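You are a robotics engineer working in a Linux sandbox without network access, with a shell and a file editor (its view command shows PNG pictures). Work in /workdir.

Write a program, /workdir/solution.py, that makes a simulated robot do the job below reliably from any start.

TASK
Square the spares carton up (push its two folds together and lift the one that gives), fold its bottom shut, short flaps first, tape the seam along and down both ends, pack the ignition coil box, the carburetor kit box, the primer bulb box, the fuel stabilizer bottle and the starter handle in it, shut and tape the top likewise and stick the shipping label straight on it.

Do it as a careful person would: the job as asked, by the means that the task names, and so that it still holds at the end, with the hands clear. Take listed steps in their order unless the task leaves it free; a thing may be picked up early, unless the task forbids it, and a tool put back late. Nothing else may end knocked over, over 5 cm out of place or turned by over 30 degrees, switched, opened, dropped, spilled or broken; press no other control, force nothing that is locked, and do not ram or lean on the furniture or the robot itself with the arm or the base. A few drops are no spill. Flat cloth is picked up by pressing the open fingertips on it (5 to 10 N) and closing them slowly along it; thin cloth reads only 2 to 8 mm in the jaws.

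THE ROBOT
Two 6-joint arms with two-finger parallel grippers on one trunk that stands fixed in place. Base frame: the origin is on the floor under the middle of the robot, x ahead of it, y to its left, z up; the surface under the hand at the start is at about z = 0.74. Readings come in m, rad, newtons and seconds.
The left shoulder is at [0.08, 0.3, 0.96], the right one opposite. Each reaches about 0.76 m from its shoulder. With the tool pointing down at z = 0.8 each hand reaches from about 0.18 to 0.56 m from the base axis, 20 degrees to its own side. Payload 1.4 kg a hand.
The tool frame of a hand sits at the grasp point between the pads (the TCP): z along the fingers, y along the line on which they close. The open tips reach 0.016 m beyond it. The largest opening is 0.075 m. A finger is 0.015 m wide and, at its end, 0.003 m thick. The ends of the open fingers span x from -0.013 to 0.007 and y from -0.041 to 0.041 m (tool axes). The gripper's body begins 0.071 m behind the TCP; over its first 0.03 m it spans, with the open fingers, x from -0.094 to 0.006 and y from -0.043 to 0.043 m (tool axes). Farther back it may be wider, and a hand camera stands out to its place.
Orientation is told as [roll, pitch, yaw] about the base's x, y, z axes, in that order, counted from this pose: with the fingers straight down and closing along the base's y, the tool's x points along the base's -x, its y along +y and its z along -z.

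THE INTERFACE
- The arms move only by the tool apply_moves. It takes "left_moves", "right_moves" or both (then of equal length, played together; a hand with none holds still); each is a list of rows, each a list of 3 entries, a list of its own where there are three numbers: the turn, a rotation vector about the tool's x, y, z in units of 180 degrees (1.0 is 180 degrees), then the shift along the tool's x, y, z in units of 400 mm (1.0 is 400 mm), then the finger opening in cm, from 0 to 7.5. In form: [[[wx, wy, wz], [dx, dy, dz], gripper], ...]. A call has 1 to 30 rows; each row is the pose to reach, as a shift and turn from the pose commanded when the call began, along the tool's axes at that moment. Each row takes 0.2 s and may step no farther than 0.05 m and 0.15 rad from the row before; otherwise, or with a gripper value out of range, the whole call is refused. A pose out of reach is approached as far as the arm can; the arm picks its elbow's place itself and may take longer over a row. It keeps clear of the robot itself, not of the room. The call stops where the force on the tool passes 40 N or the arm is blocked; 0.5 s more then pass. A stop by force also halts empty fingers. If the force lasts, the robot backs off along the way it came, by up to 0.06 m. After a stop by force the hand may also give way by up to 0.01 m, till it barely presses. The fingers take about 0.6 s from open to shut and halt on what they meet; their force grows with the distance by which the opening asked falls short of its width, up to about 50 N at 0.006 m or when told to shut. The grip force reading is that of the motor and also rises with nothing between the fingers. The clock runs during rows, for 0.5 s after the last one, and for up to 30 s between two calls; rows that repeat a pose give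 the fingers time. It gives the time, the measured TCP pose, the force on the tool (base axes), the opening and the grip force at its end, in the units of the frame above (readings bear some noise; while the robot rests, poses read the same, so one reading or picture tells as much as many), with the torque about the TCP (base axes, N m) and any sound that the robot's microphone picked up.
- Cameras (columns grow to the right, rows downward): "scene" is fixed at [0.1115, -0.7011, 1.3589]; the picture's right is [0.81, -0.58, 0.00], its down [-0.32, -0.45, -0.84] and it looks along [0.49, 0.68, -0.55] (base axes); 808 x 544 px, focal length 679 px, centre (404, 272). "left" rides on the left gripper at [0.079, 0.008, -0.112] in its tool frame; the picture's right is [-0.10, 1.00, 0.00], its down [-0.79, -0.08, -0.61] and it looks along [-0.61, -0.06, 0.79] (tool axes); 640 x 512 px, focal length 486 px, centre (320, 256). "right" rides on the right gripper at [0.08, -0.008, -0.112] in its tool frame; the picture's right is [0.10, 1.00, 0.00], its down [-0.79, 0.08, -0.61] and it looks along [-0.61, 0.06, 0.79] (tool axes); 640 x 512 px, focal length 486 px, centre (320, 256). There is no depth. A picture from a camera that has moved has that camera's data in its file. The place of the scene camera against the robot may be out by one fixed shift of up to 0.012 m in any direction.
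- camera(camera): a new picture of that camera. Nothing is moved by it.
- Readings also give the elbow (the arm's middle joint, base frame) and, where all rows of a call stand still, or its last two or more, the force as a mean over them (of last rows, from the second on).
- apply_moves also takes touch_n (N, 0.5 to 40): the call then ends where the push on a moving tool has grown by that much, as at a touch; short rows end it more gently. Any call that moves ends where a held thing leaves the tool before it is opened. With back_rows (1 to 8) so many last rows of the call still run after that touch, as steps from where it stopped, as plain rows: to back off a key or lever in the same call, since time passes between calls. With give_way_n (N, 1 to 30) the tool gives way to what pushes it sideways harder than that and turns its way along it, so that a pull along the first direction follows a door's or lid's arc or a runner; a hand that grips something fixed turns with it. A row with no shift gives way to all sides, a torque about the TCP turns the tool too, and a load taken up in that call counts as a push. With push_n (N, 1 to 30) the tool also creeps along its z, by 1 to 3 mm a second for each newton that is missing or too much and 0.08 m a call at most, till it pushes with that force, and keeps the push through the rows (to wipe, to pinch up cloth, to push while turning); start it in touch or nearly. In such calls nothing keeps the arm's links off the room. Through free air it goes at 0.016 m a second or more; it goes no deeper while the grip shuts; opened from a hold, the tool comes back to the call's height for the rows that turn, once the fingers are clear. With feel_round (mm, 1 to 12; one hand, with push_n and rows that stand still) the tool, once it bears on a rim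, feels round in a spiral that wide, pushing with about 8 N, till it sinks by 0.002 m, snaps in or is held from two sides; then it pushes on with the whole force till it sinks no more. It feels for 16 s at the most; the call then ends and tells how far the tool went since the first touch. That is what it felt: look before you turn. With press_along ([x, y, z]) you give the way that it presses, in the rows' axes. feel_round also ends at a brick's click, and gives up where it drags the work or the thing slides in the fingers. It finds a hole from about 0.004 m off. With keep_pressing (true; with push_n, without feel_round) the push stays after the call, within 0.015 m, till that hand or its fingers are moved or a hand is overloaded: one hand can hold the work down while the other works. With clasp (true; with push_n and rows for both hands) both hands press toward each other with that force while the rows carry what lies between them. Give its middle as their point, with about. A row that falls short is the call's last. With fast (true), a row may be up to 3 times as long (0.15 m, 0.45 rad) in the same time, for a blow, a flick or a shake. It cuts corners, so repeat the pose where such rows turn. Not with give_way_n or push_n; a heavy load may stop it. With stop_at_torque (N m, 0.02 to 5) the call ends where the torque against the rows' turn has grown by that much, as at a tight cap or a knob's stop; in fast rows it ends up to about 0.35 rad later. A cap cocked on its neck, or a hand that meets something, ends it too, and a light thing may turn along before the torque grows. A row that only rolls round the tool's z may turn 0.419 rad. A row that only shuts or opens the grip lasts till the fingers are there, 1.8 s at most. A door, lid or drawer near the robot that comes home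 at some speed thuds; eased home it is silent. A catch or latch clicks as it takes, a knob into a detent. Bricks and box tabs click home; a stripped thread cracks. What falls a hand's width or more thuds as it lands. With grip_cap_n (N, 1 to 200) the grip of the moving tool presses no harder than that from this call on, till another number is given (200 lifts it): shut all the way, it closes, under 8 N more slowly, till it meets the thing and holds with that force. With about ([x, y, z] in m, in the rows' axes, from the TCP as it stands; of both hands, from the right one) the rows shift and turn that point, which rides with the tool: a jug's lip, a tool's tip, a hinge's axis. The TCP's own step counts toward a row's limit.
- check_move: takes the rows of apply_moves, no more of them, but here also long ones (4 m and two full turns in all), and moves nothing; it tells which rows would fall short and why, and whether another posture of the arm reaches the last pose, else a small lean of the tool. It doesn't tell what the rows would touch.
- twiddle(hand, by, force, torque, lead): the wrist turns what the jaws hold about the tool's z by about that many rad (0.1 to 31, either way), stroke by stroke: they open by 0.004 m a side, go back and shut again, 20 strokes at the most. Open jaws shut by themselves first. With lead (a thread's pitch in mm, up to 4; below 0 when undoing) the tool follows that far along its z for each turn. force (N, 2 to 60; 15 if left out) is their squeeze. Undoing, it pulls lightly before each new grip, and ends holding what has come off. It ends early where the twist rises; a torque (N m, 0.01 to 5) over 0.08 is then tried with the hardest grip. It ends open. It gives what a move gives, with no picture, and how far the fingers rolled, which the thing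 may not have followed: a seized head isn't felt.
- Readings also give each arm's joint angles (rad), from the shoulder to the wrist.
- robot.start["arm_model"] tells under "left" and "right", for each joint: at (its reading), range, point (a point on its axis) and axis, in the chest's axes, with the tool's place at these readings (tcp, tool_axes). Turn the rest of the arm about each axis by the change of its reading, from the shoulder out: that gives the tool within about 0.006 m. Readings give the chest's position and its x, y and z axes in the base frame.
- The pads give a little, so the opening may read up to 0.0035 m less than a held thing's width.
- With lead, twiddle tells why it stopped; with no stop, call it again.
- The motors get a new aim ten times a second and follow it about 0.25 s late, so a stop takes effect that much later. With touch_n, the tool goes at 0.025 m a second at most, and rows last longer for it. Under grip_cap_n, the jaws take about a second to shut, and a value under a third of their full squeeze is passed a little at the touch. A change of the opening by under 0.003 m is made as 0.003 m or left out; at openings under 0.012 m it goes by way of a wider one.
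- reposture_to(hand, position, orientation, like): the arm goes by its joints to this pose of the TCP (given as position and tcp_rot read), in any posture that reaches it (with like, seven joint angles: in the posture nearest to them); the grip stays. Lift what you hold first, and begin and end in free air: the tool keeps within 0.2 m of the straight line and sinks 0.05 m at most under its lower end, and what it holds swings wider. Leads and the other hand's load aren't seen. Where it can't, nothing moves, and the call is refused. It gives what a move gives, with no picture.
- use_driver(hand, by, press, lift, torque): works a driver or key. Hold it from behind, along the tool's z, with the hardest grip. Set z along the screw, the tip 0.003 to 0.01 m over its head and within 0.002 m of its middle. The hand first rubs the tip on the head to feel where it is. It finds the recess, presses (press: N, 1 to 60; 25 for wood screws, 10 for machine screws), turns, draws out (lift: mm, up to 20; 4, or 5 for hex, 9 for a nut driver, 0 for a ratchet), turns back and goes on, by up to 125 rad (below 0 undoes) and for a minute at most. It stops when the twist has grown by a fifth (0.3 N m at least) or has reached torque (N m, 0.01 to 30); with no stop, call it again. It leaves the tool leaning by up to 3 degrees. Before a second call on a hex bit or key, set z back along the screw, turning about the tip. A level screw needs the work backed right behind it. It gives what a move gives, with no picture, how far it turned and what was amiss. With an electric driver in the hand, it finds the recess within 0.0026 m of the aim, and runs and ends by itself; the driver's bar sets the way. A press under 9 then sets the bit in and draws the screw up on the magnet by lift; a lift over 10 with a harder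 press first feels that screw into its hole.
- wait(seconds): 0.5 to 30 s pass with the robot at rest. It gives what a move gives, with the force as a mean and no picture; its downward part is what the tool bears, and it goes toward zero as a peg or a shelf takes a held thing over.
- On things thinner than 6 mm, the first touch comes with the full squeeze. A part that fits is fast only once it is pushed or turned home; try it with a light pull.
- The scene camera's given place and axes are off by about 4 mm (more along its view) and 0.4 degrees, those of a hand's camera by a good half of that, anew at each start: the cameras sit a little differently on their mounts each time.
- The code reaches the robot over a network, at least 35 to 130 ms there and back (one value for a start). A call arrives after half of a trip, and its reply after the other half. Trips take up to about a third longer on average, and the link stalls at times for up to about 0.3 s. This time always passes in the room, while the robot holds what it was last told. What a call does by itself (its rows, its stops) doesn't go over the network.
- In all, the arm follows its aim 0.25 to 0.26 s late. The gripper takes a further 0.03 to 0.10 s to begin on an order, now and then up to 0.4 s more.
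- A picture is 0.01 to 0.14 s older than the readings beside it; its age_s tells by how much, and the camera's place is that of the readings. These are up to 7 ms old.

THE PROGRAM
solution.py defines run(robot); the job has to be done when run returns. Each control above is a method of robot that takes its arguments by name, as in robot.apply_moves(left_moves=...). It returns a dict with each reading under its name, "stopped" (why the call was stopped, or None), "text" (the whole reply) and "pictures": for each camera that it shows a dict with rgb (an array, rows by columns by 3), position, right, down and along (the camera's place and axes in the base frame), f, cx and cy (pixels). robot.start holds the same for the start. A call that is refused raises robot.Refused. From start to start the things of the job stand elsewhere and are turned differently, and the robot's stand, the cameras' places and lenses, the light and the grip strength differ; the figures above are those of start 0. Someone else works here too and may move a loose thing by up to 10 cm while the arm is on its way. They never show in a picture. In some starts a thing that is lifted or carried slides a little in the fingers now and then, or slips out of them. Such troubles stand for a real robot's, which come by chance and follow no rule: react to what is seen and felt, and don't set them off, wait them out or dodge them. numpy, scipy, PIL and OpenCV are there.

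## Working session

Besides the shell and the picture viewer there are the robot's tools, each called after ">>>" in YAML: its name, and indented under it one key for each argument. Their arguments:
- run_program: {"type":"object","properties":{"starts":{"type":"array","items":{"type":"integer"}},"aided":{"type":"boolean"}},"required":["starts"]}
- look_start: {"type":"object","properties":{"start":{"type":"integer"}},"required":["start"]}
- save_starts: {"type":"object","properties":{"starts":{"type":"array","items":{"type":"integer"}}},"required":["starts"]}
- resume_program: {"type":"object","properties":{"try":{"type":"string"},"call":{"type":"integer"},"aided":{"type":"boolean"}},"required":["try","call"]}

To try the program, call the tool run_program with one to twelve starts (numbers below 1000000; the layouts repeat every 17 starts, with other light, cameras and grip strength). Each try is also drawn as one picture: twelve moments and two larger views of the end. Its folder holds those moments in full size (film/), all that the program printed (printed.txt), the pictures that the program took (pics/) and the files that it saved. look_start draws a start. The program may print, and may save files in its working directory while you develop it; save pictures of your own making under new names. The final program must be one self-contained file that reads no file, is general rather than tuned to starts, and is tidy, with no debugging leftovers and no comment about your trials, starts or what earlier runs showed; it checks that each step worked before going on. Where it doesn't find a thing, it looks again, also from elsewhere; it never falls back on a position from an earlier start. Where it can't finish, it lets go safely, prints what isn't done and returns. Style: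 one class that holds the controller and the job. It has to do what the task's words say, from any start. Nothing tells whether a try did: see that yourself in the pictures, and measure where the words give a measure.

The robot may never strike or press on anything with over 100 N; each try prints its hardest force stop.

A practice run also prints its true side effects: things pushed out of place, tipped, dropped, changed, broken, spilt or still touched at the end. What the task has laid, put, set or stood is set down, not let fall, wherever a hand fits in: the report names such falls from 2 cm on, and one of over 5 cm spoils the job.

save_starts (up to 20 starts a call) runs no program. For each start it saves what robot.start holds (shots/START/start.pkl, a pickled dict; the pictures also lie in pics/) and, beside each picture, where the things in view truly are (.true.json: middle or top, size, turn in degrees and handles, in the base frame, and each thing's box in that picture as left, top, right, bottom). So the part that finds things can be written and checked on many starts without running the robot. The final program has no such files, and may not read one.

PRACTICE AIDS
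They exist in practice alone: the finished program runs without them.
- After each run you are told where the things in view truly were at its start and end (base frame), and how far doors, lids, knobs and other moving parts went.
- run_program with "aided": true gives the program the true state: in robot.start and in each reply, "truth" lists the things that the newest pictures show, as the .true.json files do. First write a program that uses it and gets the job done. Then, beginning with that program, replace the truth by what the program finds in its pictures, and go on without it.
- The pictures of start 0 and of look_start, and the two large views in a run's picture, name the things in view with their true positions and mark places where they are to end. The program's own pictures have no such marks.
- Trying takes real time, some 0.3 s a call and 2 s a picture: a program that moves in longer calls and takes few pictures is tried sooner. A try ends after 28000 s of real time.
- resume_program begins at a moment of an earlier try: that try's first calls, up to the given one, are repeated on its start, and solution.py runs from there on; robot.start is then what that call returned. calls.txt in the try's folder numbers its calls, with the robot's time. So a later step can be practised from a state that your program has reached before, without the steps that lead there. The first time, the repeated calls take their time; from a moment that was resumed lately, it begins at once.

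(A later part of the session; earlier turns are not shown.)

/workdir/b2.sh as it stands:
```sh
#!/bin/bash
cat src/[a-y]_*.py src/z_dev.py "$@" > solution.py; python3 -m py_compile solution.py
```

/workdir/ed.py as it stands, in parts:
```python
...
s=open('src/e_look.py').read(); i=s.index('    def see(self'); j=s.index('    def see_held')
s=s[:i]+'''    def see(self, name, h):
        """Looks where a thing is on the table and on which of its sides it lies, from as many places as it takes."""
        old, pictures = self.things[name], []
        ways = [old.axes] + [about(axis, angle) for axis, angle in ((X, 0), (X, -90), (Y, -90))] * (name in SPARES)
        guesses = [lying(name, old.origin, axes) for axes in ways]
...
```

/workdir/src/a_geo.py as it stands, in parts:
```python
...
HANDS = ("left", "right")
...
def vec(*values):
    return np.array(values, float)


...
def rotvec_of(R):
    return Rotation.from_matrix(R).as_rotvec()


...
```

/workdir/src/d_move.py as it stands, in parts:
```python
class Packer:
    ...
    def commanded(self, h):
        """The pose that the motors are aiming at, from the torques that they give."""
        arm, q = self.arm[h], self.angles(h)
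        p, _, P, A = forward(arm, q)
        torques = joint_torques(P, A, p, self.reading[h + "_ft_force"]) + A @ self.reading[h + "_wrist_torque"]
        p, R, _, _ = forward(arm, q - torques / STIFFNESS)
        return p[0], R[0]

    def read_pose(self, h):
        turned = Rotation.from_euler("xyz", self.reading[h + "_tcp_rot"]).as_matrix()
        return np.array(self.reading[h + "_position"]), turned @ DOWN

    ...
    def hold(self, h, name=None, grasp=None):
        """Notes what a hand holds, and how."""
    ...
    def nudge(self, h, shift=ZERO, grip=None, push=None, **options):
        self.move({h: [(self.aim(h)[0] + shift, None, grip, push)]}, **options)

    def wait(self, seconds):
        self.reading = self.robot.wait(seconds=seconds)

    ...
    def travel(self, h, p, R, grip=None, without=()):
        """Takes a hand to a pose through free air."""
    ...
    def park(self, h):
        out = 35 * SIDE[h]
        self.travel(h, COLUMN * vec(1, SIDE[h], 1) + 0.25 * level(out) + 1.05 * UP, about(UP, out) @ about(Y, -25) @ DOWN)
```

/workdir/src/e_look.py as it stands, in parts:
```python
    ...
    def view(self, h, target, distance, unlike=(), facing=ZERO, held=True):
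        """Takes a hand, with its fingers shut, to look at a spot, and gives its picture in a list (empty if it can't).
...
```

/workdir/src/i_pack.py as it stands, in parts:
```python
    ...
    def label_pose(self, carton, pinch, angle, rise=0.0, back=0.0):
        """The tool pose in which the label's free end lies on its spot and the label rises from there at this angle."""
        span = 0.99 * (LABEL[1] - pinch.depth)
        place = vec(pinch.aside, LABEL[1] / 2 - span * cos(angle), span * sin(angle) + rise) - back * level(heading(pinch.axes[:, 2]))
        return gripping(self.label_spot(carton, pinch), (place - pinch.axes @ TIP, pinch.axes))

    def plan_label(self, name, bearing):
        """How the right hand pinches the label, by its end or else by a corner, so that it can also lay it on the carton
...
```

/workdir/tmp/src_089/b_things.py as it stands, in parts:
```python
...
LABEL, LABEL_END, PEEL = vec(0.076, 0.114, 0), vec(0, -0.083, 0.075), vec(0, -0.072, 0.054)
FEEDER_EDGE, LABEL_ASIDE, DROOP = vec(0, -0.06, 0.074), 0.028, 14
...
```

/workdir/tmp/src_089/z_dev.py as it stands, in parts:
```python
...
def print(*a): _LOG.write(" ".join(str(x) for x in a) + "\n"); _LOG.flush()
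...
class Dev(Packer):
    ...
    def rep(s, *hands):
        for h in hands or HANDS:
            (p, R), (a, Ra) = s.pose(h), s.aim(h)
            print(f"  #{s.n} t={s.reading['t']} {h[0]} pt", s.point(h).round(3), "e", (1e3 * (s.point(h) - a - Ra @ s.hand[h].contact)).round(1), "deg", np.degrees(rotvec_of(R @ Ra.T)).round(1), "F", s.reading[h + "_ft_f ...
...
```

```bash
cd /workdir && grep -n "commanded(" src/*.py; cat > e41.py <<'E'
class D2(Dev):
    def play(s, rows, **kw):
        ok = super().play(rows, **kw)
        for h in rows:
            (p, R), (pb, Rb), (pr, Rr) = s.commanded(h), s.hand[h].command, s.read_pose(h)
            print("   cmd", s.n, h, ok, "est-belief", (1e3 * (p - pb)).round(1), np.degrees(rotvec_of(R @ Rb.T)).round(1), "est-read", (1e3 * (p - pr)).round(1), np.degrees(rotvec_of(R @ Rr.T)).round(1))
        return ok
def run(robot):
    d = D2(robot, state=('090_start66', 110))
    try:
        plan = d.plan_label("label feeder", 30); d.pinch = plan.way[3]; d.empty_grip = 38.6
        d.hold("right", "label")
        d.nudge("right", d.things["label feeder"].axes @ PEEL, speed=0.05, strict=False); d.rep("right")
        d.travel("right", *d.label_pose(d.carton, d.pinch, d.pinch.slope + DROOP, 0.03)); d.rep("right")
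        d.park("right"); d.rep("right"); d.park("left")
    except Exception: print(traceback.format_exc()[-900:])
E
./b2.sh e41.py
```

```text
src/d_move.py:27:    def commanded(self, h):
```

>>> resume_program:
  try: "090_start66"
  call: 110
  aided: true

```text
start 66: the program ran to its end; ended at 238 s after 4 calls; force stops 0; side effects: spares label is still touched; picture: runs/091_start66/film.png
truly, at the start (base frame, m): spares carton middle [0.301, -0.247, 0.742], turned -125.0 degrees; ignition coil box middle [0.477, -0.168, 0.758], turned 41.0 degrees; spares carton inside top [0.266, -0.223, 0.818], turned -125.0 degrees; carburetor kit box middle [0.6, -0.028, 0.752], turned 48.0 degrees; primer bulb box middle [0.513, 0.047, 0.756], turned 43.0 degrees; fuel stabilizer bottle middle [0.357, 0.067, 0.753], turned -119.0 degrees; starter handle middle [0.368, -0.039, 0.75], turned 42.0 degrees; shipping label middle [0.053, -0.526, 0.815], turned -157.0 degrees; spares carton back wall middle [0.216, -0.37, 0.751], turned to 178.0 degrees (shut 90.0, open 0.0); spares carton left wall middle [0.318, -0.222, 0.748], turned to 2.0 degrees (shut 90.0, open 0.0); spares carton back top flap middle [0.287, -0.419, 0.751], turned to 0.0 degrees (shut 90.0, open 0.0); spares carton front top flap middle [0.372, -0.296, 0.742], turned to 0.0 degrees (shut 90.0, open 0.0); spares carton left top flap middle [0.386, -0.269, 0.748], turned to 0.0 degrees (shut 90.0, open 0.0); spares carton back bottom flap middle [0.145, -0.321, 0.751], turned to 0.0 degrees (shut 90.0, open 0.0); spares carton front bottom flap middle [0.23, -0.198, 0.742], turned to 0.0 degrees (shut 90.0, open 0.0); spares carton left bottom flap middle [0.25,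 -0.175, 0.748], turned to 0.0 degrees (shut 90.0, open 0.0)
truly, at the end (base frame, m): spares carton middle [0.301, -0.247, 0.742], turned -125.0 degrees; ignition coil box middle [0.477, -0.168, 0.758], turned 41.0 degrees; spares carton inside top [0.266, -0.223, 0.818], turned -125.0 degrees; carburetor kit box middle [0.631, -0.074, 0.752], turned 48.0 degrees; primer bulb box middle [0.513, 0.047, 0.756], turned 43.0 degrees; fuel stabilizer bottle middle [0.357, 0.067, 0.753], turned -119.0 degrees; starter handle middle [0.368, -0.039, 0.75], turned 42.0 degrees; shipping label middle [0.308, -0.459, 1.006], turned -47.0 degrees; spares carton back top flap middle [0.287, -0.419, 0.751], turned to 0.0 degrees (shut 90.0, open 0.0); spares carton back wall middle [0.216, -0.37, 0.751], turned to 178.0 degrees (shut 90.0, open 0.0); leaflet middle [0.486, -0.49, 0.873], turned -137.0 degrees; spares carton back bottom flap middle [0.145, -0.321, 0.751], turned to 0.0 degrees (shut 90.0, open 0.0); spares carton front top flap middle [0.372, -0.296, 0.742], turned to 0.0 degrees (shut 90.0, open 0.0); label feeder middle [0.063, -0.55, 0.777], turned -157.0 degrees; spares carton left top flap middle [0.386, -0.269, 0.748], turned to 0.0 degrees (shut 90.0, open 0.0); spares carton left wall middle [0.318, -0.222, 0.748], turned to 2.0 degrees (shut 90.0, open 0.0)
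truly, parts that move: spares carton back wall turns from 90 (shut) to 0 (open) degrees: 178 at the start, 178 to 178 on the way, 178 at the end; spares carton left wall turns from 90 (shut) to 0 (open) degrees: 2 at the start, 2 to 2 on the way, 2 at the end; spares carton back top flap turns from 90 (shut) to 0 (open) degrees: 0 at the start, 0 to 0 on the way, 0 at the end; spares carton front top flap turns from 90 (shut) to 0 (open) degrees: 0 at the start, 0 to 0 on the way, 0 at the end; spares carton left top flap turns from 90 (shut) to 0 (open) degrees: 0 at the start, 0 to 0 on the way, 0 at the end; spares carton back bottom flap turns from 90 (shut) to 0 (open) degrees: 0 at the start, 0 to 0 on the way, 0 at the end; spares carton front bottom flap turns from 90 (shut) to 0 (open) degrees: 0 at the start, 0 to 0 on the way, 0 at the end; spares carton left bottom flap turns from 90 (shut) to 0 (open) degrees: 0 at the start, 0 to 0 on the way, 0 at the end
```

```bash
cd /workdir && cut -c1-250 runs/091_start66/log.txt
```

```text
   label plan 30 (np.int64(60), np.int64(49), np.int64(180), np.int64(28)) -2.32
  STOP 111 ["right hand out of reach, approached as far as the arm can: row 7 (row 7: the arm would meet the robot's body; short by 0.003 m and 0.0 rad)"]
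   cmd 111 right False est-belief [ 5.3 13.5  5.7] [ 3.7 -1.3  1.5] est-read [ 5.3 13.5  5.7] [ 3.7 -1.3  1.5]
  #111 t=227.3 r pt [-0.015 -0.46   0.848] e [ 0.  0. -0.] deg [0. 0. 0.] F [0.1, -2.7, -0.6] w 0.0 48.8
   cmd 112 right True est-belief [-11.3  23.1  30. ] [ 2.6 -1.1  2. ] est-read [-0.5  0.9 -2.5] [-0.4 -0.2 -0. ]
  #112 t=233.7 r pt [ 0.389 -0.031  0.963] e [-14.1  23.8  27.5] deg [ 2.5 -1.   2.3] F [0.4, -0.7, 0.7] w 0.0 48.6
   cmd 113 right True est-belief [3.  9.8 7.9] [ 1.6 -0.5  1.1] est-read [ 0.2 -5.3  2.7] [-1.5 -0.3 -0.7]
  #113 t=237.2 r pt [ 0.273 -0.435  1.046] e [ 0.1 13.7  9.4] deg [ 2.3 -0.3  1.6] F [0.2, 0.9, -1.3] w 0.0 48.3
   cmd 114 left True est-belief [-2.  -3.9 -1.6] [-1.2  0.7 -0.6] est-read [-1.1 -2.3 -1.2] [-0.5  0.4 -0.2]
```

```bash
cd /workdir && cat > e41.py <<'E'
def run(robot):
    d = Dev(robot, state=('090_start66', 110))
    def show(tag, h):
        (p, R), (pb, Rb), (pr, Rr) = d.commanded(h), d.hand[h].command, d.read_pose(h)
        print("   cmd", tag, h, "est-belief", (1e3 * (p - pb)).round(1), np.degrees(rotvec_of(R @ Rb.T)).round(1), "read-belief", (1e3 * (pr - pb)).round(1), np.degrees(rotvec_of(Rr @ Rb.T)).round(1), d.reading[h + "_ft_force"], d.reading[h + "_wrist_torque"])
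    try:
        for h in HANDS: show("start", h)
        for t in (0.5, 1, 3, 3):
            d.wait(t)
            for h in HANDS: show(t, h)
        for k in range(3):
            d.view("left", vec(0.4, 0.1 + 0.15 * k, 0.74), 0.3); show("view", "left")
            for t in (1, 3): d.wait(t); show(t, "left")
    except Exception: print(traceback.format_exc()[-900:])
E
./b2.sh e41.py
```

```text
(no output)
```

>>> resume_program:
  try: "090_start66"
  call: 110

```text
start 66: the program ran to its end; ended at 257 s after 16 calls; force stops 0; side effects: spares label is still touched; picture: runs/092_start66/film.png
truly, at the start (base frame, m): spares carton middle [0.301, -0.247, 0.742], turned -125.0 degrees; ignition coil box middle [0.477, -0.168, 0.758], turned 41.0 degrees; spares carton inside top [0.266, -0.223, 0.818], turned -125.0 degrees; carburetor kit box middle [0.6, -0.028, 0.752], turned 48.0 degrees; primer bulb box middle [0.513, 0.047, 0.756], turned 43.0 degrees; fuel stabilizer bottle middle [0.357, 0.067, 0.753], turned -119.0 degrees; starter handle middle [0.368, -0.039, 0.75], turned 42.0 degrees; shipping label middle [0.053, -0.526, 0.815], turned -157.0 degrees; spares carton back wall middle [0.216, -0.37, 0.751], turned to 178.0 degrees (shut 90.0, open 0.0); spares carton left wall middle [0.318, -0.222, 0.748], turned to 2.0 degrees (shut 90.0, open 0.0); spares carton back top flap middle [0.287, -0.419, 0.751], turned to 0.0 degrees (shut 90.0, open 0.0); spares carton front top flap middle [0.372, -0.296, 0.742], turned to 0.0 degrees (shut 90.0, open 0.0); spares carton left top flap middle [0.386, -0.269, 0.748], turned to 0.0 degrees (shut 90.0, open 0.0); spares carton back bottom flap middle [0.145, -0.321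, 0.751], turned to 0.0 degrees (shut 90.0, open 0.0); spares carton front bottom flap middle [0.23, -0.198, 0.742], turned to 0.0 degrees (shut 90.0, open 0.0); spares carton left bottom flap middle [0.25, -0.175, 0.748], turned to 0.0 degrees (shut 90.0, open 0.0)
truly, at the end (base frame, m): spares carton middle [0.301, -0.247, 0.742], turned -125.0 degrees; ignition coil box middle [0.477, -0.168, 0.758], turned 41.0 degrees; spares carton inside top [0.266, -0.223, 0.818], turned -125.0 degrees; carburetor kit box middle [0.631, -0.074, 0.752], turned 48.0 degrees; primer bulb box middle [0.513, 0.047, 0.756], turned 43.0 degrees; fuel stabilizer bottle middle [0.357, 0.067, 0.753], turned -119.0 degrees; starter handle middle [0.368, -0.039, 0.75], turned 42.0 degrees; shipping label middle [0.056, -0.529, 0.828], turned -157.0 degrees; label feeder middle [0.063, -0.55, 0.777], turned -157.0 degrees; red tape gun middle [-0.172, -0.53, 0.769], turned 48.0 degrees; spares carton back bottom flap middle [0.145, -0.321, 0.751], turned to 0.0 degrees (shut 90.0, open 0.0); spares carton back wall middle [0.216, -0.37, 0.751], turned to 178.0 degrees (shut 90.0, open 0.0); spares carton right top flap middle [0.267, -0.442, 0.744], turned to -0.0 degrees (shut 90.0, open 0.0); spares carton back top flap middle [0.287, -0.419, 0.751], turned to 0.0 degrees (shut 90.0, open 0.0); spares carton front bottom flap middle [0.23, -0.198, 0.742], turned to 0.0 degrees (shut 90.0, open 0.0); spares carton left bottom flap middle [0.25, -0.175, 0.748], turned to 0.0 degrees (shut 90.0, open 0.0)
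truly, parts that move: spares carton back wall turns from 90 (shut) to 0 (open) degrees: 178 at the start, 178 to 178 on the way, 178 at the end; spares carton left wall turns from 90 (shut) to 0 (open) degrees: 2 at the start, 2 to 2 on the way, 2 at the end; spares carton back top flap turns from 90 (shut) to 0 (open) degrees: 0 at the start, 0 to 0 on the way, 0 at the end; spares carton front top flap turns from 90 (shut) to 0 (open) degrees: 0 at the start, 0 to 0 on the way, 0 at the end; spares carton left top flap turns from 90 (shut) to 0 (open) degrees: 0 at the start, 0 to 0 on the way, 0 at the end; spares carton back bottom flap turns from 90 (shut) to 0 (open) degrees: 0 at the start, 0 to 0 on the way, 0 at the end; spares carton front bottom flap turns from 90 (shut) to 0 (open) degrees: 0 at the start, 0 to 0 on the way, 0 at the end; spares carton left bottom flap turns from 90 (shut) to 0 (open) degrees: 0 at the start, 0 to 0 on the way, 0 at the end
```

```bash
cd /workdir && cut -c1-250 runs/092_start66/log.txt; sed -n 20,110p src/a_geo.py
```

```text
   cmd start left est-belief [-4.9 -4.  -2.3] [-1.3  1.5 -0.4] read-belief [-0.8 -1.4 -0.3] [-0.7  0.3 -0.3] [0.5, 0.4, 0.6] [-0.01, -0.02, 0.0]
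   cmd start right est-belief [ 4.   2.2 -4. ] [ 1.2 -0.9  0.2] read-belief [-1.6  1.2 11.3] [ 0.8 -1.2 -0.6] [-9.1, 0.6, 10.8] [-0.19, -0.27, 0.12]
   cmd 0.5 left est-belief [2.  2.2 1.4] [ 0.3 -0.3 -0.2] read-belief [-0.9 -1.4 -0.3] [-0.7  0.3 -0.3] [-0.3, -0.6, -0.2] [-0.01, 0.0, -0.02]
   cmd 0.5 right est-belief [ 1.8  2.  -4.8] [ 1.2 -0.3  0.1] read-belief [-1.4  1.1 11.5] [ 0.8 -1.3 -0.7] [-8.4, 0.5, 10.6] [-0.22, -0.34, 0.18]
   cmd 1 left est-belief [-7.2 -8.  -3.2] [-2.2  1.9 -0.6] read-belief [-0.9 -1.5 -0.3] [-0.7  0.3 -0.3] [1.0, 1.1, 0.4] [0.01, 0.04, 0.01]
   cmd 1 right est-belief [ 3.3  3.2 -4.9] [ 1.5 -0.7  0.2] read-belief [-1.1  1.2 12. ] [ 0.8 -1.4 -0.7] [-9.0, 0.3, 11.3] [-0.22, -0.3, 0.16]
   cmd 3 left est-belief [-7.7 -2.7 -2.6] [-0.9  2.1 -0. ] read-belief [-0.9 -1.5 -0.4] [-0.7  0.3 -0.3] [1.2, -0.1, 0.3] [0.01, 0.0, -0.03]
   cmd 3 right est-belief [ 4.9  2.3 -2.6] [ 1.5 -1.3 -0.1] read-belief [-0.7  0.8 12.9] [ 0.7 -1.7 -1. ] [-9.3, 0.4, 10.9] [-0.2, -0.32, 0.19]
   cmd 3 left est-belief [-1.9 -3.9 -2.2] [-1.3  0.9 -0.6] read-belief [-0.9 -1.6 -0.4] [-0.7  0.3 -0.3] [-0.1, 0.5, 0.7] [-0.02, -0.01, 0.0]
   cmd 3 right est-belief [ 4.3  6.4 -3.3] [ 2.3 -1.   0.4] read-belief [-0.1  0.6 14.1] [ 0.8 -1.9 -1.1] [-9.3, -0.5, 11.7] [-0.24, -0.33, 0.16]
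   cmd view left est-belief [4.8 2.8 3.8] [ 0.7 -1.4  0.1] read-belief [0.7 1.8 4.4] [ 0.5 -0.2 -0. ] [-1.1, -0.6, -0.3] [-0.01, -0.02, 0.05]
   cmd 1 left est-belief [5.  2.6 1.9] [ 0.8 -1.8 -0.2] read-belief [0.7 1.7 4.2] [ 0.6 -0.2 -0.1] [-0.7, -0.1, 0.5] [0.01, 0.06, -0.01]
   cmd 3 left est-belief [-0.9  3.3  0.2] [ 1.4 -0.3 -0.6] read-belief [0.6 1.6 4.1] [ 0.6 -0.2 -0.1] [0.6, -0.2, 1.0] [0.0, 0.05, -0.01]
   cmd view left est-belief [ 6.2 -1.7  2.6] [-0.  -1.6  0.7] read-belief [ 2.6 -2.   2.2] [-0.  -0.7  0.4] [-1.1, -0.1, -0.2] [0.0, -0.04, 0.03]
   cmd 1 left est-belief [7.1 1.4 0.2] [ 0.9 -2.1  0.5] read-belief [ 2.7 -1.9  2.2] [-0.  -0.7  0.4] [-1.2, -0.9, 0.0] [-0.03, -0.04, 0.04]
   cmd 3 left est-belief [4.3 1.  0.3] [ 0.8 -1.4  0.4] read-belief [ 2.8 -1.8  2.2] [-0.  -0.7  0.4] [-0.4, -1.1, 0.1] [0.02, -0.03, 0.02]
   cmd view left est-belief [10.4 12.7 -5.1] [ 3.6 -3.  -0.1] read-belief [ 3.1 -0.8  1.7] [ 0.  -0.5  0.2] [-1.3, -2.6, 0.7] [-0.01, -0.03, 0.02]
   cmd 1 left est-belief [5.4 1.5 0.2] [ 0.7 -1.2  0.1] read-belief [ 3.2 -0.6  1.9] [ 0.  -0.5  0.2] [-0.4, -0.4, 0.2] [0.01, 0.01, 0.01]
   cmd 3 left est-belief [3.5 0.2 3. ] [ 0.2 -0.6  0.2] read-belief [ 3.3 -0.4  1.9] [ 0.1 -0.5  0.3] [-0.1, -0.6, -0.7] [0.03, -0.04, 0.04]

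# The arms: which of the seven readings are real joints, how stiff they are (N m / rad), the lag that
# their friction leaves (rad) and how far they give beyond what their motors read (rad / N m).
JOINTS = [0, 1, 3, 4, 5, 6]
STIFFNESS = np.array([80.0, 80.0, 80.0, 10.0, 10.0, 10.0])
FRICTION = np.array([0.007, 0.007, 0.010, 0.009, 0.007, 0.009])
FLEX = np.radians([0.09, 0.09, 0.12, 0.3, 0.3, 0.3])
TIP = np.array([-0.003, 0.0, 0.016])
COLUMN, ARM_BALLS = np.array([0.06, 0.3, 0.0]), 11


# ---------------------------------------------------------------- geometry

def vec(*values):
    return np.array(values, float)


def norm(v):
    return np.linalg.norm(v, axis=-1)


def unit(v):
    return v / (norm(v)[..., None] + 1e-12)


def sin(degrees):
    return np.sin(np.radians(degrees))


def cos(degrees):
    return np.cos(np.radians(degrees))


def wrap(degrees, period=360):
    return (degrees + period / 2) % period - period / 2


def heading(v):
    return np.degrees(np.arctan2(v[1], v[0]))


def level(degrees):
    """The level unit vector with this heading."""
    return vec(cos(degrees), sin(degrees), 0)


def turn(rotvec):
    return Rotation.from_rotvec(rotvec).as_matrix()


def about(axis, degrees):
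    return turn(np.multiply.outer(np.radians(degrees), axis))


def rotvec_of(R):
    return Rotation.from_matrix(R).as_rotvec()


def frame(z, x):
    """The axes with z as given and x as near to the given as can be."""
    z = unit(z)
    x = unit(x - z * (x @ z))
    return np.stack([x, np.cross(z, x), z], 1)


def box_distance(points, boxes):
    """Signed distances of points (..., 3) from boxes (centre, axes, half sizes): (..., boxes)."""
    centre, axes, half = (np.array(part) for part in zip(*boxes))
    local = points @ axes.transpose(1, 0, 2).reshape(3, -1) - np.einsum("bi,bij->bj", centre, axes).ravel()
    out = np.abs(local.reshape(*points.shape[:-1], -1, 3)) - half
    beyond = np.maximum(out, 0)
    return np.sqrt(np.einsum("...i,...i", beyond, beyond)) + np.minimum(out.max(-1), 0)


def moved(boxes, origin, axes):
    return [(origin + axes @ c, axes @ R, half) for c, R, half in boxes]


# ---------------------------------------------------------------- arms

def make_arm(model, chest, chest_axes):
    """An arm's geometry in the base frame, with its errors: joint offsets (6), base shift (3), camera mount (6)."""
    axis = unit(np.array(model["axis"])[JOINTS] @ chest_axes)
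    return SimpleNamespace(
        at=np.array(model["at"])[JOINTS], range=np.array(model["range"])[JOINTS],
        point=np.array(model["point"])[JOINTS] @ chest_axes + chest, axis=axis,
        skew=np.array([np.cross(np.eye(3), a) for a in axis]),
        tcp=np.array(model["tcp"]) @ chest_axes + chest,
        tool=Rotation.from_matrix((np.array(model["tool_axes"]) @ chest_axes).T).as_matrix(), error=np.zeros(15))
```

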